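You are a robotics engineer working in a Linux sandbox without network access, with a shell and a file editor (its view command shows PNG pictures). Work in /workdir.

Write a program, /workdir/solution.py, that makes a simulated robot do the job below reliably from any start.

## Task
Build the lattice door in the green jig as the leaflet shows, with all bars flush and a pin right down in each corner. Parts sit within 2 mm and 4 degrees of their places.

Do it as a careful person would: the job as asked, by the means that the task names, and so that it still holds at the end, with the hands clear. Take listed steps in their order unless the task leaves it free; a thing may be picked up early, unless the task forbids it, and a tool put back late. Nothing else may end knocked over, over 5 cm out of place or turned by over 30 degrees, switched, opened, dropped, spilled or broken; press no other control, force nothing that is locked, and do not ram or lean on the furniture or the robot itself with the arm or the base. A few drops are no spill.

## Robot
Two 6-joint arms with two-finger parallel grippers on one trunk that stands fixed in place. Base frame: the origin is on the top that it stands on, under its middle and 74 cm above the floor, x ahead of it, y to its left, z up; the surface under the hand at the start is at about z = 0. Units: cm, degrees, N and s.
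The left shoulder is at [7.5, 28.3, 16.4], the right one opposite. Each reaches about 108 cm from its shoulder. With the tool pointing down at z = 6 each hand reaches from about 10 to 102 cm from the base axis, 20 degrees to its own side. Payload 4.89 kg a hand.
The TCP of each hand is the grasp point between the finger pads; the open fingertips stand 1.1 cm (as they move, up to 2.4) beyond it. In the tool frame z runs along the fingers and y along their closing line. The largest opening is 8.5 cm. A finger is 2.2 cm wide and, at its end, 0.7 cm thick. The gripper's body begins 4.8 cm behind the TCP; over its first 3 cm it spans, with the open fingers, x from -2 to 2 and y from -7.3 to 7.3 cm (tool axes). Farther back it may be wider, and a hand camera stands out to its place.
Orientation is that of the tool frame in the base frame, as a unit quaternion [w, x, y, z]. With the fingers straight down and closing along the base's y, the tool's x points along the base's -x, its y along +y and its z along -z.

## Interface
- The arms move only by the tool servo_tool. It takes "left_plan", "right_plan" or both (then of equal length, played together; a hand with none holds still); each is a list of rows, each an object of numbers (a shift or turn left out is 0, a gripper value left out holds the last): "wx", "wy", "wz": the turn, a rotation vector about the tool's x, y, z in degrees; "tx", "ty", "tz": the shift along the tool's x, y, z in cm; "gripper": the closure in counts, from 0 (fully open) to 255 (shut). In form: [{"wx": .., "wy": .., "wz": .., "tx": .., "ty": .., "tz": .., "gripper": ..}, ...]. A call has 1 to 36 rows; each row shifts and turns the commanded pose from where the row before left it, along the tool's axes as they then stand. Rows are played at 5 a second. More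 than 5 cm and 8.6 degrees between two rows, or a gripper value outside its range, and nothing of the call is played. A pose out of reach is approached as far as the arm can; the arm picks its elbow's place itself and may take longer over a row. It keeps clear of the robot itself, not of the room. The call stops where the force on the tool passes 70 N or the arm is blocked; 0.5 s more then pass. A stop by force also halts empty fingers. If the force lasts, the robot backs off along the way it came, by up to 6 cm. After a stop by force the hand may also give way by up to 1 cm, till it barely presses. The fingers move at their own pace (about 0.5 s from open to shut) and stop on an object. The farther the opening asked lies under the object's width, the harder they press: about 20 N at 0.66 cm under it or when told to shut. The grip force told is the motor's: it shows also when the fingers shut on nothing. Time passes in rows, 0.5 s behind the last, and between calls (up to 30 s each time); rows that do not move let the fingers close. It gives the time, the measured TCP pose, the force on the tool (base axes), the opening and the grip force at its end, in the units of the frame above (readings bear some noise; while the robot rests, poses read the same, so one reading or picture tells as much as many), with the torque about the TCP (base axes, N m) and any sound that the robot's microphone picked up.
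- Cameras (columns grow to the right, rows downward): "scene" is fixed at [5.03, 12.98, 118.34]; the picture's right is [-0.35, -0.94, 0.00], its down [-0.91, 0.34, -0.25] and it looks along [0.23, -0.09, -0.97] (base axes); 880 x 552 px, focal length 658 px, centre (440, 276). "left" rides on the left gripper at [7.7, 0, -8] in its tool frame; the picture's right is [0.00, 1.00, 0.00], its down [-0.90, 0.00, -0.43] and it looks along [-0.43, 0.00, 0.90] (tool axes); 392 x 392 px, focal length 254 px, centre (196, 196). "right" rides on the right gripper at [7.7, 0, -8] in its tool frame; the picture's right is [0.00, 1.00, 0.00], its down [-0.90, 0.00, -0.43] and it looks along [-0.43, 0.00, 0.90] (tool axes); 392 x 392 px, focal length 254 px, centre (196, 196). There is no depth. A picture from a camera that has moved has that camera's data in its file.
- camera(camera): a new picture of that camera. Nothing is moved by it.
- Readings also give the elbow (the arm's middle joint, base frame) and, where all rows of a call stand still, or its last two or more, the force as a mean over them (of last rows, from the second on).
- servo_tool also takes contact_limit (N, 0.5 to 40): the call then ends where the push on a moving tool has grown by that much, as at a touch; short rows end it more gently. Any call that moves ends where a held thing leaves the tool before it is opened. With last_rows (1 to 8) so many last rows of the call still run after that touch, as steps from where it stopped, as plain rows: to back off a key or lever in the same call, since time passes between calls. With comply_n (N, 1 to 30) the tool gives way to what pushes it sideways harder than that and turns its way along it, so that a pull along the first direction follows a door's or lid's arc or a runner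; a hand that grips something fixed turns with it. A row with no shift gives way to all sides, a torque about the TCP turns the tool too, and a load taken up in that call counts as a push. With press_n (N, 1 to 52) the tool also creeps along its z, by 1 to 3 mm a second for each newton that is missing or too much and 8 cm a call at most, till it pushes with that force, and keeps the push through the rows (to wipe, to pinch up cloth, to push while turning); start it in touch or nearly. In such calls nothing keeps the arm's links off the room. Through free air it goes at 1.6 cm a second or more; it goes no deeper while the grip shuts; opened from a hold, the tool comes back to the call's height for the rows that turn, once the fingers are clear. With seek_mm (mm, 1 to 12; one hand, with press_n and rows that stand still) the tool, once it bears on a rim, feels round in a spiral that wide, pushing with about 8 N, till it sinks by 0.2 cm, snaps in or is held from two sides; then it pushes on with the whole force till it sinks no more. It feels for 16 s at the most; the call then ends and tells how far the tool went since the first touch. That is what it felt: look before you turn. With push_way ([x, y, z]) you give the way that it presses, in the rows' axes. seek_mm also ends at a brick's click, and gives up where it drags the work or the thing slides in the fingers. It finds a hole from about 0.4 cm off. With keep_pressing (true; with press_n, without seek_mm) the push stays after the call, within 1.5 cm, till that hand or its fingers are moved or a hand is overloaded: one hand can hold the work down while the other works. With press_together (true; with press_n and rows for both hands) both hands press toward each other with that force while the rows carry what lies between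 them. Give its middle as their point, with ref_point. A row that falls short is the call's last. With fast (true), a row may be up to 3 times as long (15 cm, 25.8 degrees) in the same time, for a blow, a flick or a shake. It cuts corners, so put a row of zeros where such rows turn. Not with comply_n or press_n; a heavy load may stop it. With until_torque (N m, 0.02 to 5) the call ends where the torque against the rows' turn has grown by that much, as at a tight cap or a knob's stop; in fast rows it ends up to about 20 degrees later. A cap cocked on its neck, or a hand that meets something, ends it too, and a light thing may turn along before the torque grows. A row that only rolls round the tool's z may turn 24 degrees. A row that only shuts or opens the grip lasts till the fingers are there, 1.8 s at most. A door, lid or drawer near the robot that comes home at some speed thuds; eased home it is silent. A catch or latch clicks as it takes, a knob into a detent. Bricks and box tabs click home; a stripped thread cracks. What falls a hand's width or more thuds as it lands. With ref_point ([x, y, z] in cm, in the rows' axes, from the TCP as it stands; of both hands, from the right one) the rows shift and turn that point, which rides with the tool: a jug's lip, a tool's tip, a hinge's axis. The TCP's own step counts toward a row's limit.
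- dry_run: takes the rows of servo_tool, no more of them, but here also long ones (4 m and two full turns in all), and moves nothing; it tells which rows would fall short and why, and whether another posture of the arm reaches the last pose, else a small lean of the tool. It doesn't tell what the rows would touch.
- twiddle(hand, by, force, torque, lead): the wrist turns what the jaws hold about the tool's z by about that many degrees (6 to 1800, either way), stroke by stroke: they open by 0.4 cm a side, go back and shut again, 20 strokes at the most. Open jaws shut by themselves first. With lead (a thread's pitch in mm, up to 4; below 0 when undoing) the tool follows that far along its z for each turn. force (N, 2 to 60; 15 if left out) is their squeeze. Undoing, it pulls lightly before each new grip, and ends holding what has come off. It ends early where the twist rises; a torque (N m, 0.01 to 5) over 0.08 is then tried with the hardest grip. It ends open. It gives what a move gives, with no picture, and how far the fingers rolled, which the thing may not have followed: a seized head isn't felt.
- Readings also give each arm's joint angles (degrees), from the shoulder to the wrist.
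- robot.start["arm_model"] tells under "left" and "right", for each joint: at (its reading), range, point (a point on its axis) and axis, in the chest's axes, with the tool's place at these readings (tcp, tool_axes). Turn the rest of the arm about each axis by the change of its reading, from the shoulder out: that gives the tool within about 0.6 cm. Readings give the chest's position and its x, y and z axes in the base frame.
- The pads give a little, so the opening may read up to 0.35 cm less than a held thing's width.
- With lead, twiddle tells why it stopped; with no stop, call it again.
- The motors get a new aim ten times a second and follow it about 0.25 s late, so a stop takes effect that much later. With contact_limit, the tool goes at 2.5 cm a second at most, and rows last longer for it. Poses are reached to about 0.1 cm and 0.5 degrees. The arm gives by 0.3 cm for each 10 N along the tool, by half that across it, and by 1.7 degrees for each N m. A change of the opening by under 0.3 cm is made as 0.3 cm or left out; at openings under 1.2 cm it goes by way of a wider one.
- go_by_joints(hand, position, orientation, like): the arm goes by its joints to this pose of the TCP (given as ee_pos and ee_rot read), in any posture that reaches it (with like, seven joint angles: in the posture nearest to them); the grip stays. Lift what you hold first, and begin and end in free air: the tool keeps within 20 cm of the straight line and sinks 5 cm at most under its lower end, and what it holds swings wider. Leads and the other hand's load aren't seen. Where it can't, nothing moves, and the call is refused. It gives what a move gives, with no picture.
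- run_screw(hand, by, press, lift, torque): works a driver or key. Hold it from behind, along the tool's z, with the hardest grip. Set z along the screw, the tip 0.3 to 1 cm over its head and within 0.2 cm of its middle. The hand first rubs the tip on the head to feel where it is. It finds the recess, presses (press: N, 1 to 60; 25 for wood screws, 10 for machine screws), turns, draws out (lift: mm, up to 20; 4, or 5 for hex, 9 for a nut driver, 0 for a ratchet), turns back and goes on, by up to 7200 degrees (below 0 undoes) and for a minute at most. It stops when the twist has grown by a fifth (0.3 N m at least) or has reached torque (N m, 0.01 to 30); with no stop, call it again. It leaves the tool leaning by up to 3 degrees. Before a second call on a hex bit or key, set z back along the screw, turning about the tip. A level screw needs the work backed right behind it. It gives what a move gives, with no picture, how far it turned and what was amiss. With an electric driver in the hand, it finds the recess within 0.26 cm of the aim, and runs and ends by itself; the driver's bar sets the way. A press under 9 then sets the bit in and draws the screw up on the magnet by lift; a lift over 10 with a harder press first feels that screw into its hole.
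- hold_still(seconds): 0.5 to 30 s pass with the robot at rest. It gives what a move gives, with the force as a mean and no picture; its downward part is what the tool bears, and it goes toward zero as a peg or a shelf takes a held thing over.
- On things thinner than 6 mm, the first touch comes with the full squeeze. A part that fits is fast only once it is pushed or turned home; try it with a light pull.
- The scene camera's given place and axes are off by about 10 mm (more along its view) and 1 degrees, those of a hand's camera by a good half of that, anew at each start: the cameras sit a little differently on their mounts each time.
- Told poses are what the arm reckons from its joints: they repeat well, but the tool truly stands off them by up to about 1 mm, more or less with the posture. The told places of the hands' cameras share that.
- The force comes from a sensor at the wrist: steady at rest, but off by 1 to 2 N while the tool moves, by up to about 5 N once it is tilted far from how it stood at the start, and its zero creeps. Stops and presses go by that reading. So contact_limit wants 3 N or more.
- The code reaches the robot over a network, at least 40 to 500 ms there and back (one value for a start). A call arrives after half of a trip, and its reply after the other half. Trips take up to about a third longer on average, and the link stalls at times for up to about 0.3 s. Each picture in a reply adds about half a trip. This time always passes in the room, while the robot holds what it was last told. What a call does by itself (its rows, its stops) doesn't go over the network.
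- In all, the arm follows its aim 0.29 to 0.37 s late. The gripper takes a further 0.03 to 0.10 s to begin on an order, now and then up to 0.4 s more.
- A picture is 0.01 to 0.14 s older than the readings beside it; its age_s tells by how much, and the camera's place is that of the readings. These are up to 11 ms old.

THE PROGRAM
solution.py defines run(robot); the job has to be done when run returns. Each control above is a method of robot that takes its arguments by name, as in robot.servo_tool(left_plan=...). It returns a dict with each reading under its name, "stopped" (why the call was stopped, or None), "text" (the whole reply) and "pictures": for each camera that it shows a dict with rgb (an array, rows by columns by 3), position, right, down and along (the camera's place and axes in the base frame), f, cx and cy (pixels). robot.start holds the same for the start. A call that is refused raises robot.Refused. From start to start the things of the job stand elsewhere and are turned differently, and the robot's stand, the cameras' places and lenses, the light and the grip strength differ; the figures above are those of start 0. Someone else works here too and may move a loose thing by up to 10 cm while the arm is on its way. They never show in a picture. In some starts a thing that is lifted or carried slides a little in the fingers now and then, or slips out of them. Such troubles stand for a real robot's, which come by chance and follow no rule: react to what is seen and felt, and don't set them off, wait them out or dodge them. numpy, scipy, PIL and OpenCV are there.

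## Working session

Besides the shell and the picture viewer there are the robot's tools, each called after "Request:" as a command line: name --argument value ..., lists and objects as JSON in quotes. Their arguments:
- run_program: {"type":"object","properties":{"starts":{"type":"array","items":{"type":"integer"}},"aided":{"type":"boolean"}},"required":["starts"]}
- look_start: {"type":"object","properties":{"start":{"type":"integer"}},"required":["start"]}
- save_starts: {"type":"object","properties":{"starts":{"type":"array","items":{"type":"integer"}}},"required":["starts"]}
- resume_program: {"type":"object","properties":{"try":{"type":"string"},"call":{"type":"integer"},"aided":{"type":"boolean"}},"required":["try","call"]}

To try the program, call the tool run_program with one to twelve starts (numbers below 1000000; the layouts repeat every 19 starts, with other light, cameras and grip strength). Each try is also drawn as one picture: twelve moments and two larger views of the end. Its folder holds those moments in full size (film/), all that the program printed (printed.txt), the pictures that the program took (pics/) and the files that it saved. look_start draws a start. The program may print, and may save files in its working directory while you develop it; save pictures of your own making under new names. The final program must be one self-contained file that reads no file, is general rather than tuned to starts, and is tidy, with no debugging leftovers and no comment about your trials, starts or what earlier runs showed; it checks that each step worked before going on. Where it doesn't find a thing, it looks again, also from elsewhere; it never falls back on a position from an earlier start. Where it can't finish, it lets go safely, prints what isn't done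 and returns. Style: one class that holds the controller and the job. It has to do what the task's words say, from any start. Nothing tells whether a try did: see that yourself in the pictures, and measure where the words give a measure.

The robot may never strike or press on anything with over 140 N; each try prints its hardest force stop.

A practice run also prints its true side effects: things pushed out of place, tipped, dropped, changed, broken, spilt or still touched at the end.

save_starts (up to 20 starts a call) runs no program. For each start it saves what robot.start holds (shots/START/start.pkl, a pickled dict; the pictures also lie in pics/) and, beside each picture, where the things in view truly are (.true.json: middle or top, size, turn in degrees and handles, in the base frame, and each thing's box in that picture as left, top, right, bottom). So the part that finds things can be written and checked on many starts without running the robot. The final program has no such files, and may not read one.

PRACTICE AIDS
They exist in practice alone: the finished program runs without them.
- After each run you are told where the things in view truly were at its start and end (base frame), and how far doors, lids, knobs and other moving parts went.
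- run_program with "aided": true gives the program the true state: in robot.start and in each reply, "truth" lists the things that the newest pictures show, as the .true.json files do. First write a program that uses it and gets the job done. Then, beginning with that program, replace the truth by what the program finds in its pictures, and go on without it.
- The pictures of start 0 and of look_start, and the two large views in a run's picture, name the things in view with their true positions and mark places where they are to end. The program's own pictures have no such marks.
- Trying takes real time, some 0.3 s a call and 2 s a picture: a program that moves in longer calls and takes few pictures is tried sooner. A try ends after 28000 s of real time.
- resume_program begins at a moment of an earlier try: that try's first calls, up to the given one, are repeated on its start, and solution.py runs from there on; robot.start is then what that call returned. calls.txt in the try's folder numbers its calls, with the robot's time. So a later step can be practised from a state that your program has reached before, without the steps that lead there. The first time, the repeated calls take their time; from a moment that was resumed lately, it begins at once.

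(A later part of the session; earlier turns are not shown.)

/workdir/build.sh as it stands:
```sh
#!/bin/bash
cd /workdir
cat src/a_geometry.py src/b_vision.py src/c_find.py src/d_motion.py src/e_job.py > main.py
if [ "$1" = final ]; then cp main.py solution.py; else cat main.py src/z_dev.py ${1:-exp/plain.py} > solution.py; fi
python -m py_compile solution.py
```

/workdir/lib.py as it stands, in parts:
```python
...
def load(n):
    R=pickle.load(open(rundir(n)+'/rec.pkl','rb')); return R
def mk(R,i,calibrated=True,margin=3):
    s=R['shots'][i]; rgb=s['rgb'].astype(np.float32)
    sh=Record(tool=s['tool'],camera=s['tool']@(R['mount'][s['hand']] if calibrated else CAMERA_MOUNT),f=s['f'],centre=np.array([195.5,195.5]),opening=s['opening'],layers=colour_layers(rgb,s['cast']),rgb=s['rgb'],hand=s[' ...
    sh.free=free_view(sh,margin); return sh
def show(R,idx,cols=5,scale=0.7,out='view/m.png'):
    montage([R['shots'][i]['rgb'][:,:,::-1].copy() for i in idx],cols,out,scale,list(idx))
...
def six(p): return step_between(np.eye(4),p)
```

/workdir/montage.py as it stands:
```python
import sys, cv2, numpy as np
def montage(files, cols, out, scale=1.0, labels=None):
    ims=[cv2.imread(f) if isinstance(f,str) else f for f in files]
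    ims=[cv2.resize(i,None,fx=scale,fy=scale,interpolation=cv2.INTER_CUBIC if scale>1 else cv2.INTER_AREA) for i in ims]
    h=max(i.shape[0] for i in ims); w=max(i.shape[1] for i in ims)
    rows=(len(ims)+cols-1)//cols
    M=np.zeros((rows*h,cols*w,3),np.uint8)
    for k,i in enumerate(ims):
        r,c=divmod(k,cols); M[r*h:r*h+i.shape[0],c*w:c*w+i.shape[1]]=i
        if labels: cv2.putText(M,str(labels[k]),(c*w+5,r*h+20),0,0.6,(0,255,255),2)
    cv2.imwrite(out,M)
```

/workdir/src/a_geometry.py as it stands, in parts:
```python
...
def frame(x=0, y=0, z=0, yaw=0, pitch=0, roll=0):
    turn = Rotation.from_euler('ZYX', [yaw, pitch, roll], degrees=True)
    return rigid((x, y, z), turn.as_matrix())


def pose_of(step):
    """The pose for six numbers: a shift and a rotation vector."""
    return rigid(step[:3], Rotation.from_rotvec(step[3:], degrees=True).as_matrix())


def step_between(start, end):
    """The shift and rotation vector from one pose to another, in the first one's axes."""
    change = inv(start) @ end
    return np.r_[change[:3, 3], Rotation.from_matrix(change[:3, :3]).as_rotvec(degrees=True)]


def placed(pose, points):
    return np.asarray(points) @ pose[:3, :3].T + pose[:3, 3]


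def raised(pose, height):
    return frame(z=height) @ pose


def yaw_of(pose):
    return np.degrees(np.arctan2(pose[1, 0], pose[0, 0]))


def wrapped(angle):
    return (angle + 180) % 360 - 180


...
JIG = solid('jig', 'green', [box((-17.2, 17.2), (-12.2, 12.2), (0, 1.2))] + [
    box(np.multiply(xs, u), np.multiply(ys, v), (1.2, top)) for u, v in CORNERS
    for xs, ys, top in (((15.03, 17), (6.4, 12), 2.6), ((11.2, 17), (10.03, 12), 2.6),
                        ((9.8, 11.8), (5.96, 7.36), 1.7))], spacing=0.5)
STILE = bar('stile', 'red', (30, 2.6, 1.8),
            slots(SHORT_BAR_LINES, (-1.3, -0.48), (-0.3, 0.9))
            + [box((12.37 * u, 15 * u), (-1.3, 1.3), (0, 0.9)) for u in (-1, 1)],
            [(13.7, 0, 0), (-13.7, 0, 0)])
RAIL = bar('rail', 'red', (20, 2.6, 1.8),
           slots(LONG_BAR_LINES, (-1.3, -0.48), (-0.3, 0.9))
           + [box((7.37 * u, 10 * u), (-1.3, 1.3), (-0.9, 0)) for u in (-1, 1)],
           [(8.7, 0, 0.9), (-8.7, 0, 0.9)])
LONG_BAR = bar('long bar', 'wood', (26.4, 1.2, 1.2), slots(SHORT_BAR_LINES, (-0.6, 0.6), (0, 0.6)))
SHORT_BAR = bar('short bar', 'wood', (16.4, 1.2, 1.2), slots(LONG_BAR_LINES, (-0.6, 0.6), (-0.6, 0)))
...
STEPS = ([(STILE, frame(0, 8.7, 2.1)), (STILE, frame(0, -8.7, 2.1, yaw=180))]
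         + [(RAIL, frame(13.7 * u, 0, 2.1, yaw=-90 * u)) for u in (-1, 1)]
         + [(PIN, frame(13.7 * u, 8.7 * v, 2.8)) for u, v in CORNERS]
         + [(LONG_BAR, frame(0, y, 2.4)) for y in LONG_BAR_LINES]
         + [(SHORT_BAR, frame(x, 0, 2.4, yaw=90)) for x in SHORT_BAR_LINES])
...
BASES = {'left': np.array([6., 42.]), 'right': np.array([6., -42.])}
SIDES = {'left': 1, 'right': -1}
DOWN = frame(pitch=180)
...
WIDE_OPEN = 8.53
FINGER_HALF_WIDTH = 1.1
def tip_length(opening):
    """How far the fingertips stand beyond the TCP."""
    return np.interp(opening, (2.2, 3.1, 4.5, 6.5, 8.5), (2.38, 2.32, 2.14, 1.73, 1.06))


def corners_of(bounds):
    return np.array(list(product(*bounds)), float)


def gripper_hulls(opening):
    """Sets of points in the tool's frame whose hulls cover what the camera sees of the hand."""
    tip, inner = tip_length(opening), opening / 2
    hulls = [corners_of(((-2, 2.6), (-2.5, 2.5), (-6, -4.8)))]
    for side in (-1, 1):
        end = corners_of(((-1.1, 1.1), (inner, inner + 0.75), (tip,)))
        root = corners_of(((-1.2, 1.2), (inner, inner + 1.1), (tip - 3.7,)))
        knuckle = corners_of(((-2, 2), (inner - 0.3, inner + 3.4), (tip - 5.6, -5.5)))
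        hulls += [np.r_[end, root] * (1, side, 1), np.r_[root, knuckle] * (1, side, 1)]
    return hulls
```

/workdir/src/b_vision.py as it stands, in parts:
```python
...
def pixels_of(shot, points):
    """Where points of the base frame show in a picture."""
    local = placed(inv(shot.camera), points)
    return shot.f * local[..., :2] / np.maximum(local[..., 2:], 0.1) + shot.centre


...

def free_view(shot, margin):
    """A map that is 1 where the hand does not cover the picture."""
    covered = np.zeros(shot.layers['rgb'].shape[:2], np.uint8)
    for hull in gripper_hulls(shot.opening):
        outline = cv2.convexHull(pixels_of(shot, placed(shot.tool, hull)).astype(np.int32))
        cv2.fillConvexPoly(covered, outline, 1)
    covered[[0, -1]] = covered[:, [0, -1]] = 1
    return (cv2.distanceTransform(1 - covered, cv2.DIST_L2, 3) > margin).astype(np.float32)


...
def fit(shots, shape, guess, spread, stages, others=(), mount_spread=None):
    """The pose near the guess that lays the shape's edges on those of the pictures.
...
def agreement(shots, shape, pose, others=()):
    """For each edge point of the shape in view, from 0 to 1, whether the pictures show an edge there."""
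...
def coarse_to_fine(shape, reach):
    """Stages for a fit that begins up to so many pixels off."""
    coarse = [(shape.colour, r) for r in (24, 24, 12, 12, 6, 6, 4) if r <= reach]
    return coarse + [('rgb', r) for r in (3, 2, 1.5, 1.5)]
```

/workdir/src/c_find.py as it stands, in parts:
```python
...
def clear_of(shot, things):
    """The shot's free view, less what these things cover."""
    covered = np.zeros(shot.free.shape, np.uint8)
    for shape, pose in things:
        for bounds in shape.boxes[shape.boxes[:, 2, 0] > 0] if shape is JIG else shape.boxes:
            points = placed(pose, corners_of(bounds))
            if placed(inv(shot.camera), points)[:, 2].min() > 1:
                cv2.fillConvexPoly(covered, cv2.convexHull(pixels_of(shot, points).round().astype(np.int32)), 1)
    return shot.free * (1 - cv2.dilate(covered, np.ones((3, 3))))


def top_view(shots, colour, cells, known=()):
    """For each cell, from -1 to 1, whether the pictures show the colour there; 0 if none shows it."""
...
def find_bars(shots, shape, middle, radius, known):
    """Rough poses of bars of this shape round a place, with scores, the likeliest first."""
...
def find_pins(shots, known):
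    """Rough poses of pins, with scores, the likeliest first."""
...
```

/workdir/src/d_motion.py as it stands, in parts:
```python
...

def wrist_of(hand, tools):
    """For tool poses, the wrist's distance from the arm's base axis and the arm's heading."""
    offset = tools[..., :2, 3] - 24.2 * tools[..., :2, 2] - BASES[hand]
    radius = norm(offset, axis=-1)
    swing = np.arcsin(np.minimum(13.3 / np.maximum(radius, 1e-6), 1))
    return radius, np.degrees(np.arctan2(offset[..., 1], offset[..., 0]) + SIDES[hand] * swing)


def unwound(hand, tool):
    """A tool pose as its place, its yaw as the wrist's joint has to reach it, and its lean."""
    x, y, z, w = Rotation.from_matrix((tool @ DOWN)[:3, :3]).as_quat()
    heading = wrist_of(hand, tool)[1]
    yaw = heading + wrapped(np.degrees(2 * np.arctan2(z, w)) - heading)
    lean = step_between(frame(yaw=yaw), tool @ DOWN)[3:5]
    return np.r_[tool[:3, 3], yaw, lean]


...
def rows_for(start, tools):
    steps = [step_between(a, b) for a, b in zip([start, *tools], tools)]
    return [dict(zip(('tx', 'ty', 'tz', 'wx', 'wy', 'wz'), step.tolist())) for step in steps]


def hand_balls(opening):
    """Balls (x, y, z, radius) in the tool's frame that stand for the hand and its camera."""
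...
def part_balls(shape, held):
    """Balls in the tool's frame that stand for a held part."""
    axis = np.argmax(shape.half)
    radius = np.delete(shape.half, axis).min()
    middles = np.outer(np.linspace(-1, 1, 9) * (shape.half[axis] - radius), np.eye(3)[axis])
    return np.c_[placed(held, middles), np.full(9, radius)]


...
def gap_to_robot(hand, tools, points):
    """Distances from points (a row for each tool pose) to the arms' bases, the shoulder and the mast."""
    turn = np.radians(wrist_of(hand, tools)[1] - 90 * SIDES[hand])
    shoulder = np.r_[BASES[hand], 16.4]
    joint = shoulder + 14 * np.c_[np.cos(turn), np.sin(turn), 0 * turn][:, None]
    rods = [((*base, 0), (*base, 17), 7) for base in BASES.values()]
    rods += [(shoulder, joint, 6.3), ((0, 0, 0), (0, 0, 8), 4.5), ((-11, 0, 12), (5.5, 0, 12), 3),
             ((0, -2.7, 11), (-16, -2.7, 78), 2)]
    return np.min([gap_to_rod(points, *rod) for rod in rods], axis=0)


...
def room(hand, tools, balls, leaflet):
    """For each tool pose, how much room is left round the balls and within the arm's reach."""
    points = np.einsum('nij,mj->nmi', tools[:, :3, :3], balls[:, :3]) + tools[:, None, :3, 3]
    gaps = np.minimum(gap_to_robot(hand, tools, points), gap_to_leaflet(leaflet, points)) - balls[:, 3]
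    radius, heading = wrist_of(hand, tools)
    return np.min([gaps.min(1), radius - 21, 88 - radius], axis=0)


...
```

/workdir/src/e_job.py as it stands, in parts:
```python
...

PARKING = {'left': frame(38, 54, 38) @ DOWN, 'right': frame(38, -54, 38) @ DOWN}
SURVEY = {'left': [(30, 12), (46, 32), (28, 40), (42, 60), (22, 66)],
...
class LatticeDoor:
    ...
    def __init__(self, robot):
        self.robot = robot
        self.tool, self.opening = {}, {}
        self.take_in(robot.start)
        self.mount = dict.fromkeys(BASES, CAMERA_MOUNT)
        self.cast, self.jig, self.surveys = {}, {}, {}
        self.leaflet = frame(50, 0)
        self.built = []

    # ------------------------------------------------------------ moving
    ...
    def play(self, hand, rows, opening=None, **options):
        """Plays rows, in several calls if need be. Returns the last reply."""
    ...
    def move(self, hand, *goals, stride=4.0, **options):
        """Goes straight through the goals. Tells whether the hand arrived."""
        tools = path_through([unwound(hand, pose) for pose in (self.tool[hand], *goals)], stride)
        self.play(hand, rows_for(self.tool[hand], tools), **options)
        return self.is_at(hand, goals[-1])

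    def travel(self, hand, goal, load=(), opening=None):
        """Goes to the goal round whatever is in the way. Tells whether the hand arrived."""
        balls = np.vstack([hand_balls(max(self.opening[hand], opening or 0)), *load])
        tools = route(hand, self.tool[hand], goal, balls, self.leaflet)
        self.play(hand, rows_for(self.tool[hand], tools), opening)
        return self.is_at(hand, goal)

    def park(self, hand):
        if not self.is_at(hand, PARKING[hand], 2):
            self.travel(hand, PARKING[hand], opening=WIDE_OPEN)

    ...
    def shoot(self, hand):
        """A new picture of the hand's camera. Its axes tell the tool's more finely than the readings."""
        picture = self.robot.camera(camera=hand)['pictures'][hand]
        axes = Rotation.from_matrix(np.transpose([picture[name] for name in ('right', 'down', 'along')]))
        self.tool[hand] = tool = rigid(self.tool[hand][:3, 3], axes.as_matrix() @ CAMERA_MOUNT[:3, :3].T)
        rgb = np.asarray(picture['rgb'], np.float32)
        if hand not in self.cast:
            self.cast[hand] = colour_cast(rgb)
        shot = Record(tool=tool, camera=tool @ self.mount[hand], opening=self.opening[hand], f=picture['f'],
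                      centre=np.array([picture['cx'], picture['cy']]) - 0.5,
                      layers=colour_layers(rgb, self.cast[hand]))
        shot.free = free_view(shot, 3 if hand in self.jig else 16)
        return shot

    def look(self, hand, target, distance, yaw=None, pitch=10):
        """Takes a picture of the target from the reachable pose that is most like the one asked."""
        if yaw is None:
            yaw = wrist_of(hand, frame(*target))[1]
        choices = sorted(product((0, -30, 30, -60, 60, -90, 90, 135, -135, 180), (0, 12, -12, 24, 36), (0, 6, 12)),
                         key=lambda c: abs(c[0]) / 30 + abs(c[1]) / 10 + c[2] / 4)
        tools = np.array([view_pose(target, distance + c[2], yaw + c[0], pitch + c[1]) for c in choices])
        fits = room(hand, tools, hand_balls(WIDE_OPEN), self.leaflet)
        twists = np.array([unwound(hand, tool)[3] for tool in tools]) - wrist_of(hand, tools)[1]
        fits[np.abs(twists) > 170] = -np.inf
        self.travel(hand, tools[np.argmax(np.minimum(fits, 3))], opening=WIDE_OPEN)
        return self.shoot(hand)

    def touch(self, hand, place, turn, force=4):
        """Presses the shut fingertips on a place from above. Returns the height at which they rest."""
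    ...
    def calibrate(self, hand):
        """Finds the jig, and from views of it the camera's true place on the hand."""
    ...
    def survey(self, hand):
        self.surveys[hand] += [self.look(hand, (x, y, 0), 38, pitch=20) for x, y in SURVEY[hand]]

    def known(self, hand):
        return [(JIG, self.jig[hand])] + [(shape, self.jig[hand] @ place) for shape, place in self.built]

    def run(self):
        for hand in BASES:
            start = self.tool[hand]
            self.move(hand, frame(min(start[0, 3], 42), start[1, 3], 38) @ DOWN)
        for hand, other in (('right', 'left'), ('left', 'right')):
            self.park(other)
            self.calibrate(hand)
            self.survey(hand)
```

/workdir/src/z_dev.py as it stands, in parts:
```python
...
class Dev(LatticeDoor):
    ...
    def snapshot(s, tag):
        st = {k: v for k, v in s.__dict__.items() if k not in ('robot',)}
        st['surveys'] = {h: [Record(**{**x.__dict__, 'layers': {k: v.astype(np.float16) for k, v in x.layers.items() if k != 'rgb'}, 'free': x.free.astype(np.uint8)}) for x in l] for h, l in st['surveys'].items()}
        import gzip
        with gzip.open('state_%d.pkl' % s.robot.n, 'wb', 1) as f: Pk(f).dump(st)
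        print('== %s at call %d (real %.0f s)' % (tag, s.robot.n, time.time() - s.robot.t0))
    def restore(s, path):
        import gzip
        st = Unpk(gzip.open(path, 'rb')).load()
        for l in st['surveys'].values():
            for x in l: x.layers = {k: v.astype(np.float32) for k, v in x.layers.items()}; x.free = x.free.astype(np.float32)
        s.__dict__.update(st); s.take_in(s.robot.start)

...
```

View /workdir/view/m.png

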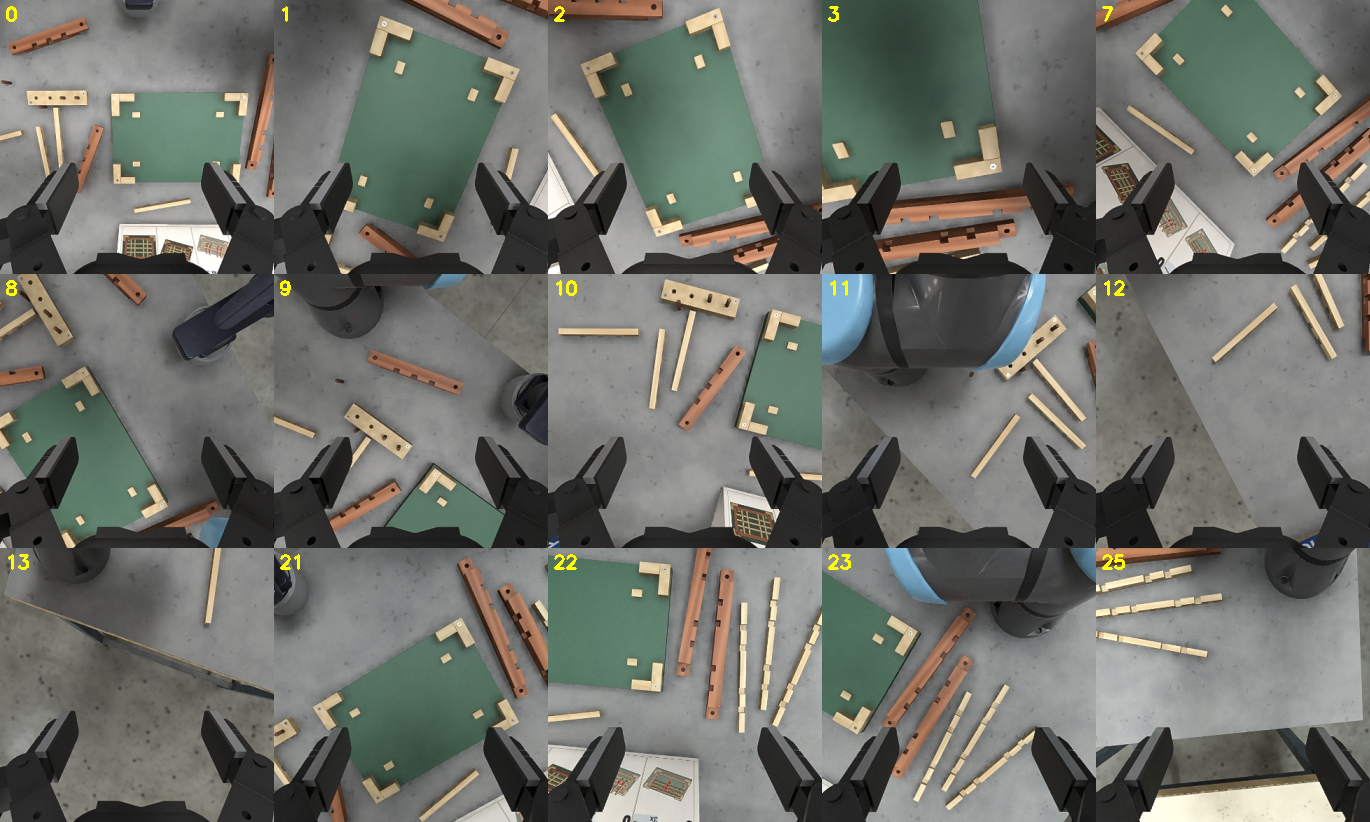

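```bash
cd /workdir && python - <<'E'
s=open('src/a_geometry.py').read()
s=s.replace('''def gripper_hulls(opening):''','''def wrist_of(hand, tools):
    """For tool poses, the wrist's distance from the arm's base axis and the arm's heading."""
    offset = tools[..., :2, 3] - 24.2 * tools[..., :2, 2] - BASES[hand]
    radius = norm(offset, axis=-1)
    swing = np.arcsin(np.minimum(13.3 / np.maximum(radius, 1e-6), 1))
    return radius, np.degrees(np.arctan2(offset[..., 1], offset[..., 0]) + SIDES[hand] * swing)


def shoulder_hull(hand, tool):
    """Points whose hull covers the arm's shoulder."""
    across = frame(*BASES[hand], yaw=wrist_of(hand, tool)[1] - 90 * SIDES[hand])
    ring = np.arange(8) * np.pi / 4
    return placed(across, [(x, 6.5 * np.cos(a), 16.4 + 6.5 * np.sin(a)) for x in (-6, 20) for a in ring])


def gripper_hulls(opening):''')
open('src/a_geometry.py','w').write(s)
s=open('src/d_motion.py').read()
a=s.index('def wrist_of'); b=s.index('def unwound')
s=s[:a]+s[b:]
s=s.replace('''    rods += [(shoulder, joint, 6.3), ((0, 0, 0), (0, 0, 8), 4.5), ((-11, 0, 12), (5.5, 0, 12), 3),
             ((0, -2.7, 11), (-16, -2.7, 78), 2)]''','''    parked = np.array([7.2, -28.3 * SIDES[hand], 16.4])
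    rods += [(shoulder, joint, 6.3), (parked, parked + (0, 0, 42), 6.5), ((0, 0, 0), (0, 0, 8), 4.5),
             ((-11, 0, 12), (5.5, 0, 12), 3), ((0, -2.7, 11), (-16, -2.7, 78), 2)]''')
s=s.replace("to the arms' bases, the shoulder and the mast.","to the bases, the shoulders and the mast.")
s+='''

def twist_of(hand, tools):
    """How far the wrist's last joint is turned."""
    upright = tools @ DOWN
    yaws = np.arctan2(upright[..., 1, 0] - upright[..., 0, 1], upright[..., 0, 0] + upright[..., 1, 1])
    return wrapped(np.degrees(yaws) - wrist_of(hand, tools)[1])


def awkwardness(hand, tools, opening, leaflet):
    """For each tool pose, a cost that grows as the room gets tight and the wrist nears its stop."""
    tight = np.maximum(2.5 - room(hand, tools, hand_balls(opening), leaflet), 0)
    twist = np.abs(twist_of(hand, tools))
    return tight + tight ** 2 + twist / 150 + np.maximum(twist - 165, 0) * 5


# ---------------------------------------------------------------- grasps

def pinch(x, height, yaw, pitch):
    """The tool's pose, in a part's frame, with the lowest corner of the fingertips at this height."""
    lift = FINGER_HALF_WIDTH * abs(np.sin(np.radians(pitch)))
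    return frame(yaw=yaw) @ frame(-x, 0, height + lift, pitch=pitch) @ DOWN @ frame(z=-tip_length(0))


def bar_grasps(shape):
    """Ways to hold a bar, each with a cost. A short bar's fingers must fit between the long bars."""
    if shape is SHORT_BAR:
        choices = product((1.9, 5.9, -5.9), (0, 10, -10))
    else:
        choices = product((0, 2, -2, 4, -4, 6.3, -6.3), (0, 12, -12, 24, -24, 36, -36))
    return [(abs(x) / 2 + abs(pitch) / 10, pinch(x, 0.2 - shape.half[2], yaw, pitch))
            for x, pitch in choices for yaw in (0, 180)]


def finger_points(opening):
    """Points in the tool's frame on the ends of the open fingers."""
    sides = np.outer((-1, 1), opening / 2 + np.array((0.05, 0.45, 0.85))).ravel()
    return np.array(list(product(np.linspace(-1.2, 1.2, 5), sides, (tip_length(opening),))))


def inside(points, things):
    """Which points lie in one of the things."""
    within = np.zeros(points.shape[:-1], bool)
    for shape, pose in things:
        local = placed(inv(pose), points)[..., None, :]
        within |= ((local > shape.boxes[..., 0]) & (local < shape.boxes[..., 1])).all(-1).any(-1)
    return within


def wiggle(radius, swing, rounds):
    """Offsets that feel round a place in growing circles while swinging about the vertical."""
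    count = 6 * rounds
    angles, sizes = np.arange(1, count + 1) * 2 * np.pi / 6.4, np.linspace(0.5, 1, count)
    return [frame(s * radius * np.cos(a), s * radius * np.sin(a), yaw=s * swing * np.sin(0.62 * a))
            for a, s in zip(angles, sizes)] + [np.eye(4)]
'''
open('src/d_motion.py','w').write(s)
s=open('src/b_vision.py').read()
s=s.replace('''    """A map that is 1 where the hand does not cover the picture."""''','''    """A map that is 1 where the robot does not cover the picture."""''')
s=s.replace('''    for hull in gripper_hulls(shot.opening):
        outline = cv2.convexHull(pixels_of(shot, placed(shot.tool, hull)).astype(np.int32))
        cv2.fillConvexPoly(covered, outline, 1)
''','''    for hull in gripper_hulls(shot.opening):
        cover(covered, shot, placed(shot.tool, hull))
    cover(covered, shot, shoulder_hull(shot.hand, shot.tool))
''')
s=s.replace('''def free_view(''','''def cover(mask, shot, points):
    """Paints the hull of those points that lie before the camera."""
    points = points[placed(inv(shot.camera), points)[:, 2] > 1]
    if len(points):
        cv2.fillConvexPoly(mask, cv2.convexHull(pixels_of(shot, points).round().astype(np.int32)), 1)


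def free_view(''')
open('src/b_vision.py','w').write(s)
s=open('src/c_find.py').read()
s=s.replace('''            points = placed(pose, corners_of(bounds))
            if placed(inv(shot.camera), points)[:, 2].min() > 1:
                cv2.fillConvexPoly(covered, cv2.convexHull(pixels_of(shot, points).round().astype(np.int32)), 1)
''','''            cover(covered, shot, placed(pose, corners_of(bounds)))
''')
s+='''

FLAT = (1, 1, 0.02, 0.1, 0.1, 2)


def resting_bar(shot, shape, rough, known):
    """The pose of a bar that lies flat near a rough pose, on whichever face and end for end."""
    poses = []
    for roll, turn in product((0, 90, 180, 270), (0, 180)):
        guess = frame(*rough[:2, 3], shape.half[1 if roll % 180 else 2], yaw_of(rough) + turn, roll=roll)
        spread = np.abs(np.kron(np.eye(2), frame(roll=roll)[:3, :3])) @ FLAT
        poses.append(fit([shot], shape, guess, spread, coarse_to_fine(shape, 6), known))
    scores = [(agreement([shot], shape, pose, known) - 0.6).sum() for pose in poses]
    print('   resting', np.round(scores))
    return poses[np.argmax(scores)]
'''
open('src/c_find.py','w').write(s)
s=open('src/e_job.py').read()
s=s.replace("frame(38, 54, 38) @ DOWN, 'right': frame(38, -54, 38) @ DOWN}","frame(51, 33, 58) @ DOWN, 'right': frame(51, -33, 58) @ DOWN}")
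s=s.replace("shot = Record(tool=tool, camera","shot = Record(hand=hand, tool=tool, camera")
a=s.index("        fits = room(hand, tools"); b=s.index("        return self.shoot(hand)")
s=s[:a]+'''        costs = np.abs(choices) @ (1 / 40, 1 / 12, 1 / 4) + awkwardness(hand, tools, WIDE_OPEN, self.leaflet)
        self.travel(hand, tools[np.argmin(costs)], opening=WIDE_OPEN)
'''+s[b:]
a=s.index("        choices = sorted("); b=s.index("        tools = np.array([view_pose")
s=s[:a]+"        choices = list(product((0, -30, 30, -60, 60, -90, 90, 135, -135, 180), (0, 12, -12, 24, 36), (0, 6, 12)))\n"+s[b:]
a=s.index("    def run(self):")
s=s[:a]+'''    # ------------------------------------------------------------ one part

    def examine_bar(self, hand, shape, rough):
        heading = wrist_of(hand, rough)[1]
        yaw = heading + wrapped(2 * (yaw_of(rough) - heading)) / 2
        shot = self.look(hand, rough[:3, 3], shape.half[0] + 12, yaw, 20)
        found = find_bars([shot], shape, rough[:2, 3], 11, self.known(hand))
        score, near = max(found, key=lambda pair: pair[0] - norm(pair[1][:2, 3] - rough[:2, 3]) / 30)
        pose = resting_bar(shot, shape, near, self.known(hand))
        print('   seen', score, step_between(np.eye(4), pose), agreement([shot], shape, pose).mean())
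        return pose, [shot]

    def choose_grasp(self, hand, shape, pose, place, shots):
        opening = 2 * shape.half[1] + 0.7
        costs, grasps = map(np.array, zip(*bar_grasps(shape)))
        places = [place] if shape.colour == 'red' else [place, place @ frame(yaw=180)]
        costs = costs + awkwardness(hand, pose @ grasps, opening, self.leaflet)
        ends = np.array([awkwardness(hand, end @ grasps, opening, self.leaflet) for end in places])
        fingers = np.array([placed(pose @ grasp, finger_points(opening)) for grasp in grasps])
        blocked = inside(fingers, self.known(hand))
        fingers[..., 2] = pose[2, 3] + shape.half[2]
        for colour in ('red', 'wood'):
            blocked |= top_view(shots, colour, fingers) > 0
        costs += ends.min(0) + 20 * blocked.mean(1)
        best = np.argmin(costs)
        print('   grasp', np.sort(costs)[:4], step_between(DOWN, grasps[best]), blocked.mean(1)[best])
        return grasps[best], places[ends[:, best].argmin()]

    def pick(self, hand, shape, pose, grasp, shots):
        width = 2 * shape.half[1]
        self.travel(hand, raised(pose @ grasp, 4.5), opening=width + 0.7)
        shots = shots + [self.shoot(hand)]
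        new = fit(shots[-1:], shape, pose, (0.2, 0.2, 0.02, 0.1, 0.1, 0.5), coarse_to_fine(shape, 6), self.known(hand))
        print('   late look', step_between(pose, new), agreement(shots[-1:], shape, new).mean())
        pose = new
        self.move(hand, raised(pose @ grasp, 2.2), pose @ grasp, stride=1.2, contact_limit=6)
        error = step_between(pose @ grasp, self.tool[hand])
        print('   at grasp', error)
        self.play(hand, [{}], opening=0)
        held = inv(grasp @ pose_of(error * (1, 0, 1, 0, 1, 0)))
        self.move(hand, raised(self.tool[hand], 5.2), stride=2)
        return held

    def in_hand(self, hand, shape, held):
        shot = self.shoot(hand)
        pose = fit([shot], shape, shot.tool @ held, (0.3, 0.1, 0.02, 0.1, 0.1, 0.5), coarse_to_fine(shape, 6))
        free = fit([shot], shape, pose, (0.3, 0.1, 0.5, 0.1, 3, 0.5), coarse_to_fine(shape, 0))
        print('   in hand', step_between(shot.tool @ held, pose), agreement([shot], shape, pose).mean(), step_between(pose, free))
        return inv(shot.tool) @ pose

    def insert(self, hand, shape, held, place):
        self.travel(hand, raised(place, 5.2 + shape.half[2] - place[2, 3]) @ inv(held), [part_balls(shape, held)])
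        held = self.in_hand(hand, shape, held)
        goal = place @ inv(held)
        self.move(hand, raised(goal, 2.0), stride=1.5)
        print('   over', step_between(raised(place, 2.0), self.tool[hand] @ held))
        self.snapshot('hover')
        down = (-goal[2, :3]).tolist()
        self.play(hand, [{}] * 8, press_n=5, push_way=down)
        print('   down', step_between(place, self.tool[hand] @ held))
        for radius in (0.12, 0.2, 0.3):
            if (self.tool[hand] @ held)[2, 3] - place[2, 3] < 0.1:
                break
            rows = rows_for(goal, [place @ offset @ inv(held) for offset in wiggle(radius, 2 * radius, 3)])
            self.play(hand, rows, press_n=6, push_way=down)
            print('   wiggled', step_between(place, self.tool[hand] @ held))
        self.play(hand, [{}], opening=2 * shape.half[1] + 0.7)
        self.move(hand, raised(self.tool[hand], 2.5), stride=1.5)
        top = self.touch(hand, placed(place, (0, 0, shape.half[2])), goal, 10)
        print('   top', top)
        self.move(hand, raised(self.tool[hand], 6))

    def install(self, hand, shape, place):
        self.park(*set(BASES) - {hand})
        found = find_bars(self.surveys[hand], shape, (35, 25 * SIDES[hand]), 40, self.known(hand) + self.taken)
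        print([(round(float(a), 2), p[:2, 3].round(1)) for a, p in found])
        pose, shots = self.examine_bar(hand, shape, found[0][1])
        grasp, end = self.choose_grasp(hand, shape, pose, self.jig[hand] @ place, shots)
        held = self.pick(hand, shape, pose, grasp, shots)
        self.taken.append((shape, pose))
        self.insert(hand, shape, held, end)
        self.built.append((shape, place))

    def prepare(self):
        for hand in BASES:
            self.move(hand, PARKING[hand])
        for hand, other in (('right', 'left'), ('left', 'right')):
            self.park(other)
            self.calibrate(hand)
            self.survey(hand)
'''
s=s.replace("        self.built = []\n","        self.built, self.taken = [], []\n")
open('src/e_job.py','w').write(s)
s=open('lib.py').read()
s=s.replace("rgb=s['rgb'],hand=s['hand'])","rgb=s['rgb'],hand=s['hand'])")
E
cat > exp/e1.py <<'E'

def experiment(job):
    job.restore('/workdir/runs/007_start0/state_64.pkl'); job.taken = []
    for h in BASES:
        for s in job.surveys[h]: s.hand = h; s.layers['rgb'] = np.zeros((392, 392, 3)); s.free = free_view(s, 3)
    for shape, place in STEPS[:4]:
        job.install('left' if shape in (STILE, LONG_BAR) else 'right', shape, place)
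        job.snapshot('done ' + shape.name)
E
./build.sh exp/e1.py; python -c "
exec(open('lib.py').read())
R=load(7)
for h,idx in (('right',[0,1,2,7,8,9,10,11,12,13]),('left',[14,15,16,21,22,23,24,25])):
  sh=[mk(R,i) for i in idx]; known=[(JIG,R['jig'][h])]
  for shape in ((RAIL,SHORT_BAR) if h=='right' else (STILE,LONG_BAR)):
    t=time.time(); print(shape.name,[(round(float(a),2),p[:2,3].round(1),int(yaw_of(p))) for a,p in find_bars(sh,shape,(35,25*SIDES[h]),40,known)],time.time()-t)
  if h=='right': print([(round(float(a),2),p[:2,3].round(1)) for a,p in find_pins(sh,known)])
sh=mk(R,22)
for r in (frame(28.8,32,.9,-4),frame(37.3,38.2,.9,1)): print(six(resting_bar(sh,STILE,r,known)))
print(six(resting_bar(sh,LONG_BAR,frame(41.3,43.2,.9,5),known)))
print(twist_of('left',frame(30,20,5,100,20)@DOWN), unwound('left',frame(30,20,5,100,20)@DOWN), wrist_of('left',frame(30,20,5,100,20)@DOWN))
"
```

```text
rail [(0.96, array([  9.6, -22. ]), -73), (0.94, array([ 40.8, -14.2]), -22), (0.11, array([ 31.6, -10.2]), -25)] 1.1136877536773682
short bar [(0.86, array([54.2,  6.8]), -78), (0.75, array([ 35. , -39.6]), -76), (0.68, array([ 39.2, -26.2]), 6), (0.62, array([ 34.4, -21.8]), 0), (0.33, array([70.8, 13.4]), 70), (0.31, array([ 25.2, -21. ]), -89), (0.28, array([ 22.8, -20.8]), -89), (0.2, array([69.4, 14.4]), 72), (0.15, array([ 24., -21.]), 78), (0.12, array([75., 12.]), 15)] 1.2831337451934814
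[(1.0, array([25.9, 31. ])), (0.89, array([ 20.1, -33.5])), (0.88, array([ 26.3, -24.7])), (0.74, array([ 24.1, -19.2])), (0.72, array([ 24. , -15.6]))]
stile [(0.92, array([36.8, 38. ]), 0), (0.88, array([28.6, 32.2]), -4), (0.56, array([ 11. , -26.4]), -73), (0.54, array([ 44.8, -15.6]), -21), (0.39, array([13.6, 33.4]), -4), (0.15, array([ 52. , -20.4]), -31), (0.13, array([ 7.8, 35.8]), -15), (0.11, array([ 10., -30.]), -87)] 1.5601794719696045
long bar [(0.6, array([39.4, 55. ]), -16), (0.55, array([ 22.8, -28.2]), -89), (0.54, array([35.8, 48.2]), 1), (0.52, array([ 44.6, -25.4]), 4), (0.48, array([ 25. , -28.2]), -89), (0.42, array([ 35.2, -21.4]), 0), (0.37, array([41. , 43.2]), 4), (0.2, array([ 51.6, -23.6]), 12), (0.2, array([ 48.4, -21.4]), 0), (0.14, array([ 31.4, -26.8]), 7)] 1.450456142425537
   resting [ 68. 109. -44.   3.  76.  75. -29. -64.]
[ 28.545  32.228   0.896  -0.001   0.003 175.264]
   resting [ 65.  33. -24. -34.  32.  27. -61. -40.]
[36.977 37.986  0.899  0.002 -0.003  0.023]
   resting [41. 41. 29. 36. 26. 26. 36. 29.]
[41.075 43.255  0.6   -0.    -0.002  5.743]
101.38364729976576 [ 30.  20.   5. 100.   0.  20.] (np.float64(26.473907681801318), np.float64(-1.3836472997657612))
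```

Request:
resume_program --try "007_start0" --call 64

```text
start 0: the program ran to its end; ended at 248 s after 72 calls; force stops 0; side effects: none; picture: runs/008_start0/film.png
truly, at the start (base frame, cm): long frame stile middle [28.6, 32.2, 0.9], turned 175.0 degrees; short frame rail middle [40.6, -14.2, 0.9], turned -22.0 degrees; long frame stile middle [37.0, 38.0, 0.9], turned 0.0 degrees; short frame rail middle [9.5, -22.0, 0.9], turned 107.0 degrees; long lattice bar middle [41.1, 43.2, 0.6], turned -174.0 degrees; long lattice bar middle [35.8, 48.1, 0.6], turned 2.0 degrees; long lattice bar middle [39.5, 55.0, 0.6], turned -16.0 degrees; short lattice bar middle [34.7, -21.8, 0.6], turned 1.0 degrees; short lattice bar middle [39.5, -26.2, 0.6], turned 6.0 degrees; short lattice bar middle [35.0, -39.6, 0.6], turned 104.0 degrees; short lattice bar middle [54.5, 6.6, 0.6], turned 101.0 degrees; corner pin middle [24.0, -15.6, 2.0], turned -90.0 degrees; corner pin middle [24.0, -19.2, 2.0], turned -90.0 degrees; corner pin middle [26.3, -24.8, 1.6], turned 102.0 degrees; corner pin middle [20.1, -33.5, 1.6], turned -59.0 degrees; leaflet middle [70.5, 15.0, 13.3], turned -90.0 degrees
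truly, at the end (base frame, cm): long frame stile middle [43.7, 10.0, 2.1], turned -90.0 degrees; short frame rail middle [35.0, 23.6, 2.1], turned 0.0 degrees; long frame stile middle [26.3, 10.0, 2.1], turned 90.0 degrees; short frame rail middle [35.0, -3.7, 2.1], turned 180.0 degrees; long lattice bar middle [41.1, 43.2, 0.6], turned -174.0 degrees; long lattice bar middle [35.8, 48.1, 0.6], turned 2.0 degrees; long lattice bar middle [39.5, 55.0, 0.6], turned -16.0 degrees; short lattice bar middle [34.7, -21.8, 0.6], turned 1.0 degrees; short lattice bar middle [39.5, -26.2, 0.6], turned 6.0 degrees; short lattice bar middle [54.5, 6.6, 0.6], turned 101.0 degrees; corner pin middle [24.0, -15.6, 2.0], turned -90.0 degrees; corner pin middle [24.0, -19.2, 2.0], turned -90.0 degrees; corner pin middle [26.3, -24.8, 1.6], turned 102.0 degrees; leaflet middle [70.5, 15.0, 13.3], turned -90.0 degrees
.56] F=[-0.85, -1.45, 7.24] T=[-0.02, 0.1, 0.02] w=0.0/10.1  
   top 3.0032907000857167
  #55 r[2]  t=217 p=[35.61, -3.66, 11.16] F=[0.7, -0.1, -0.9] T=[0.02, 0.09, -0.01] w=0.0/16.3  
== done rail at call 55 (real 351 s)
[(0.94, array([ 40.8, -14.2])), (0.11, array([ 31.6, -10.2]))]
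  #56 r[5]  t=220 p=[43.03, -15.14, 12.73] F=[-0.1, -0.1, -1.3] T=[0.03, 0.02, -0.04] w=8.53/0.1  
  #57 shot 9
   resting [ 92.  61. -16. -12.  41.  41. -31. -34.]
   seen 0.9198625087738037 [ 40.575 -14.195   0.896  -0.003  -0.005 -21.452] 0.9995870507497718
   grasp [0.656 1.635 1.677 1.744] [ 0.    0.   -1.68  0.    0.    0.  ] 0.0
  #58 r[3]  t=223 p=[40.6, -14.22, 6.99] F=[0.2, -0.4, -0.3] T=[0.05, 0.03, 0.0] w=3.24/0.1  
  #59 shot 10
   late look [ 0.043 -0.003 -0.009  0.003 -0.003 -0.013] 0.9643475818379086
  #60 r[4] {'contact_limit': 6} t=226 p=[40.54, -14.2, 2.57] F=[0.7, -0.2, 0.0] T=[0.04, 0.12, 0.0] w=3.24/0.0  
   at grasp [ 0.073 -0.015 -0.003 -0.154 -0.196 -0.148]
  #61 r[1]  t=227 p=[40.56, -14.19, 2.57] F=[0.45, -0.04, 0.14] T=[0.0, 0.08, 0.0] w=2.59/20.1  
  #62 r[3]  t=228 p=[40.57, -14.21, 7.8] F=[0.0, 0.1, -1.5] T=[0.0, 0.01, -0.01] w=2.59/19.2  
  #63 r[10]  t=231 p=[34.89, 23.82, 7.7] F=[0.5, -0.6, -0.7] T=[0.11, 0.07, -0.01] w=2.59/19.7  
  #64 shot 11
   in hand [-0.051  0.027 -0.006  0.    -0.012 -0.103] 0.8163215914702697 [ 0.047 -0.005 -0.062 -0.    -0.376 -0.094]
  #65 r[2]  t=232 p=[34.99, 23.65, 5.87] F=[-0.1, 0.0, -0.8] T=[0.0, 0.0, -0.01] w=2.59/19.9  
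   over [ 0.03  -0.04   0.08  -0.12  -0.043 -0.109]
== hover at call 65 (real 403 s)
  #66 r[8] {'press_n': 5} t=235 p=[34.98, 23.62, 4.34] F=[0.18, 0.42, 0.2] T=[0.06, -0.11, 0.0] w=2.59/19.7  
   down [ 0.023 -0.063  0.551  0.109 -0.158 -0.109]
  #67 r[19] {'press_n': 6} t=240 p=[34.99, 23.62, 3.75] F=[-1.1, -1.5, 5.9] T=[0.13, 0.1, -0.02] w=2.59/19.7  
   wiggled [ 0.023 -0.063 -0.04   0.109  0.186 -0.109]
  #68 r[1]  t=241 p=[34.99, 23.61, 3.75] F=[0.22, -0.09, -0.47] T=[0.02, 0.0, 0.0] w=3.35/0.0  
  #69 r[2]  t=242 p=[35.0, 23.62, 5.94] F=[-0.5, -0.3, -1.3] T=[0.04, -0.08, -0.03] w=3.35/0.1  
  #70 r[1]  t=244 p=[35.03, 23.67, 6.57] F=[0.1, -0.2, -0.9] T=[0.04, 0.02, -0.02] w=0.0/16.1  
  #71 r[12] {'press_n': 10} t=247 p=[35.03, 23.71, 5.36] F=[-1.12, -2.39, 7.75] T=[0.01, 0.05, -0.03] w=0.0/9.8  
   top 2.9797806755442657
  #72 r[2]  t=248 p=[35.01, 23.72, 10.95] F=[0.6, 0.1, -0.6] T=[0.01, 0.09, -0.03] w=0.0/16.6  
== done rail at call 72 (real 484 s)
real 483.80573630332947 calls 72
```

```bash
cd /workdir && head -96 runs/008_start0/printed.txt | cut -c1-200 | sed 's/T=\[[^]]*\] //'; python -c "
exec(open('lib.py').read())
R=load(8); show(R,[0,1,2,5,6,7,8,11],4,0.85)"
```

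```text
  #1 r[8]  t=100 p=[51.02, -32.99, 57.93] F=[-0.3, -0.5, -1.0] w=8.53/0.1  
[(0.92, array([36.8, 38. ])), (0.88, array([28.6, 32.2])), (0.56, array([ 11. , -26.4])), (0.54, array([ 44.8, -15.6])), (0.39, array([13.6, 33.4])), (0.15, array([ 52. , -20.4])), (0.13, array([ 7.8,
  #2 l[11]  t=104 p=[38.68, 37.96, 17.81] F=[1.7, -1.5, 0.6] w=8.53/0.0  
  #3 shot 0
   resting [ 122.   81.  -23.  -13.   72.   73. -110.  -49.]
   seen 0.9346314668655396 [37.009 38.007  0.898  0.001 -0.008  0.058] 0.974182601690536
   grasp [0.966 1.434 1.94  1.991] [ 0.    0.   -1.68  0.    0.    0.  ] 0.0
  #4 l[3]  t=106 p=[37.02, 38.03, 7.06] F=[-0.5, 0.6, 0.1] w=3.24/0.1  
  #5 shot 1
   late look [-0.043  0.018  0.004 -0.003 -0.053 -0.045] 0.9399908394489669
  #6 l[4] {'contact_limit': 6} t=109 p=[36.93, 37.98, 2.59] F=[0.0, -0.4, -0.1] w=3.24/0.1  
   at grasp [ 0.034 -0.045 -0.008  0.341  0.405 -0.102]
  #7 l[1]  t=111 p=[36.93, 37.98, 2.59] F=[-0.28, -0.41, 0.43] w=2.59/19.7  
  #8 l[3]  t=112 p=[36.92, 38.0, 7.72] F=[-0.1, -0.7, -0.6] w=2.59/20.0  
  #9 l[12]  t=115 p=[26.2, 9.98, 7.76] F=[0.1, -0.2, -1.1] w=2.59/20.0  
  #10 shot 2
   in hand [-0.006  0.006 -0.002  0.     0.001 -0.33 ] 0.5175460286490204 [ 0.002  0.027 -0.288 -0.001 -0.216  0.291]
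  #11 l[2]  t=117 p=[26.31, 10.01, 5.77] F=[-0.5, 0.0, -0.4] w=2.59/19.5  
   over [ 0.004 -0.048 -0.02  -0.075 -0.154  0.07 ]
== hover at call 11 (real 59 s)
  #12 l[8] {'press_n': 5} t=119 p=[26.3, 10.0, 4.88] F=[-0.42, -0.92, -0.14] w=2.59/20.2  
   down [ 0.002 -0.041  1.09  -0.155 -0.397  0.07 ]
  #13 l[19] {'press_n': 6} t=124 p=[26.31, 10.04, 4.03] F=[-0.9, -0.5, 3.6] w=2.59/19.9  
   wiggled [ 0.02  -0.044  0.24   0.085  0.333 -0.174]
  #14 l[19] {'press_n': 6} t=128 p=[26.3, 10.04, 4.01] F=[-2.1, -2.4, 3.8] w=2.59/19.4  
   wiggled [ 0.018 -0.036  0.22   0.003  0.414 -0.335]
  #15 l[19] {'press_n': 6} t=133 p=[26.31, 10.01, 3.97] F=[-2.3, -2.5, 3.3] w=2.59/19.5  
   wiggled [-0.01  -0.048  0.18  -0.077  0.333 -0.173]
  #16 l[1]  t=135 p=[26.31, 10.02, 3.97] F=[-0.66, -0.38, -0.05] w=3.35/0.1  
  #17 l[2]  t=136 p=[26.26, 10.06, 6.33] F=[-0.4, -0.9, -0.4] w=3.35/0.1  
  #18 l[1]  t=137 p=[26.32, 9.9, 6.6] F=[-0.5, -0.8, -0.9] w=0.0/16.6  
  #19 l[12] {'press_n': 10} t=140 p=[26.29, 9.92, 5.35] F=[-1.41, 0.34, 7.42] w=0.0/10.4  
   top 2.9690033861286644
  #20 l[2]  t=141 p=[26.28, 9.93, 11.0] F=[-0.3, -0.3, -0.3] w=0.0/16.0  
== done stile at call 20 (real 139 s)
[(0.88, array([28.6, 32.2])), (0.56, array([ 11. , -26.4])), (0.54, array([ 44.8, -15.6])), (0.39, array([13.6, 33.4])), (0.15, array([ 52. , -20.4])), (0.13, array([ 7.8, 35.8])), (0.11, array([ 10.,
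  #21 l[13]  t=146 p=[30.62, 32.04, 17.62] F=[1.4, -2.0, 0.5] w=8.53/0.0  
  #22 shot 3
   resting [  83.  121.   -7.   -1.   75.   75.  -23. -100.]
   seen 0.9015923142433167 [ 28.602  32.26    0.893   0.008   0.002 175.224] 0.9737653171083992
   grasp [0.859 1.836 1.997 2.814] [  -0.     -0.     -1.68   -0.     -0.   -180.  ] 0.0
  #23 l[3]  t=149 p=[28.58, 32.24, 7.07] F=[-0.1, -0.5, -0.3] w=3.35/0.1  
  #24 shot 4
   late look [ 0.054  0.017 -0.003  0.003  0.016 -0.035] 0.9278216882000467
  #25 l[4] {'contact_limit': 6} t=152 p=[28.59, 32.26, 3.24] F=[-0.2, -0.1, 0.2] w=3.35/0.0  left hand out of reach, approached as far as the arm can: row 4 (row 4: the arm would 
   at grasp [-0.043  0.016 -0.67   0.     0.126  0.004]
  #26 l[1]  t=153 p=[28.58, 32.25, 3.24] F=[-0.29, -0.37, 0.66] w=2.59/19.7  
  #27 l[3]  t=154 p=[28.54, 32.24, 8.46] F=[-0.2, -0.9, -0.4] w=2.59/19.8  
  #28 l[12]  t=158 p=[43.64, 10.1, 8.45] F=[-0.4, 0.0, -1.4] w=2.59/19.4  
  #29 shot 5
   in hand [-0.004 -0.034  0.003 -0.003  0.019 -0.062] 0.9121344623368709 [ 0.002  0.002 -0.004 -0.002  0.424  0.014]
  #30 l[2]  t=159 p=[43.7, 10.08, 6.52] F=[-0.9, -0.4, -0.5] w=2.59/19.9  
   over [ 0.017  0.025  0.072  0.398 -0.429  0.258]
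== hover at call 30 (real 185 s)
  #31 l[8] {'press_n': 5} t=162 p=[43.69, 10.08, 5.23] F=[-0.73, 0.01, -0.01] w=2.59/19.4  
   down [ 0.023  0.015  0.782  0.398 -0.591  0.095]
  #32 l[19] {'press_n': 6} t=166 p=[43.7, 10.05, 4.4] F=[-1.9, -0.1, 4.6] w=2.59/19.9  
   wiggled [ 0.044  0.022 -0.048  0.317 -0.348  0.095]
  #33 l[1]  t=168 p=[43.69, 10.05, 4.39] F=[-0.57, -0.27, -0.19] w=3.32/0.0  
  #34 l[2]  t=169 p=[43.66, 10.07, 6.68] F=[-0.3, 0.0, -0.3] w=3.32/0.1  
  #35 l[1]  t=171 p=[43.7, 10.05, 6.56] F=[-0.3, -0.4, -0.2] w=0.0/15.2  
  #36 l[12] {'press_n': 10} t=174 p=[43.67, 10.01, 5.34] F=[-2.13, 0.18, 7.57] w=0.0/10.3  
   top 2.9598787288167885
  #37 l[2]  t=175 p=[43.66, 9.99, 10.95] F=[-0.2, 0.2, 0.0] w=0.0/14.5  
== done stile at call 37 (real 228 s)
  #38 l[14]  t=179 p=[51.09, 32.88, 58.07] F=[-0.8, -0.3, -0.9] w=8.53/0.1  
[(0.96, array([  9.6, -22. ])), (0.94, array([ 40.8, -14.2])), (0.11, array([ 31.6, -10.2]))]
  #39 r[16]  t=184 p=[9.02, -19.73, 12.61] F=[0.1, -0.8, -0.5] w=8.53/0.0  
  #40 shot 6
   resting [ 50.  83. -10. -17.  20.  20. -51. -27.]
   seen 0.9429120421409607 [  9.463 -21.999   0.895  -0.001   0.004 106.822] 0.9692437212914229
   grasp [2.324 2.476 3.093 3.282] [  -0.495   -0.      -1.857  -18.815   -0.    -179.014] 0.0
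  #41 r[25]  t=191 p=[9.35, -21.48, 7.24] F=[0.2, 0.5, -0.3] w=3.27/0.0  
  #42 shot 7
   late look [-0.002 -0.053 -0.007  0.003 -0.    -0.117] 0.9465000490076586
  #43 r[4] {'contact_limit': 6} t=194 p=[9.33, -21.49, 2.74] F=[-0.2, -0.3, -0.8] w=3.27/0.1  
   at grasp [ 0.033 -0.034 -0.003 -0.382 -0.023 -0.091]
  #44 r[1]  t=195 p=[9.33, -21.49, 2.75] F=[-0.16, -0.38, 0.23] w=2.59/20.0  
  #45 r[3]  t=196 p=[9.34, -21.48, 7.96] F=[-0.1, -0.3, -1.2] w=2.59/20.2  
  #46 r[10]  t=199 p=[34.64, -3.77, 7.8] F=[-0.2, -0.2, -1.0] w=2.59/20.2  
  #47 shot 8
   in hand [-0.032 -0.016  0.001 -0.     0.024 -0.055] 0.9257694135096756 [-0.026  0.001 -0.007  0.002  0.703  0.064]
  #48 r[2]  t=200 p=[34.34, -3.66, 5.98] F=[0.4, 0.0, -0.7] w=2.59/19.5  
   over [ 0.082 -0.044  0.032 -0.132  0.172 -0.277]
== hover at call 48 (real 288 s)
  #49 r[8] {'press_n': 5} t=203 p=[34.38, -3.69, 4.55] F=[0.45, 0.19, -0.19] w=2.59/19.7  
   down [ 0.049 -0.024  0.6   -0.324 -0.068  0.089]
  #50 r[19] {'press_n': 6} t=208 p=[34.4, -3.65, 3.9] F=[3.1, -1.9, 5.3] w=2.59/20.1  
   wiggled [ 0.025 -0.056 -0.049 -0.096  0.058  0.065]
  #51 r[1]  t=210 p=[34.4, -3.66, 3.9] F=[0.27, 0.25, -0.08] w=3.35/0.2  
  #52 r[2]  t=211 p=[34.28, -3.73, 6.16] F=[-0.2, 0.2, -0.9] w=3.35/0.0  
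  #53 r[1]  t=212 p=[35.62, -3.66, 6.78] F=[0.1, 0.1, -1.0] w=0.0/16.5  
  #54 r[12] {'press_n': 10} t=216 p=[35.62, -3.63, 5.56] F=[-0.85, -1.45, 7.24] w=0.0/10.1  
   top 3.0032907000857167
  #55 r[2]  t=217 p=[35.61, -3.66, 11.16] F=[0.7, -0.1, -0.9] w=0.0/16.3  
== done rail at call 55 (real 351 s)
```

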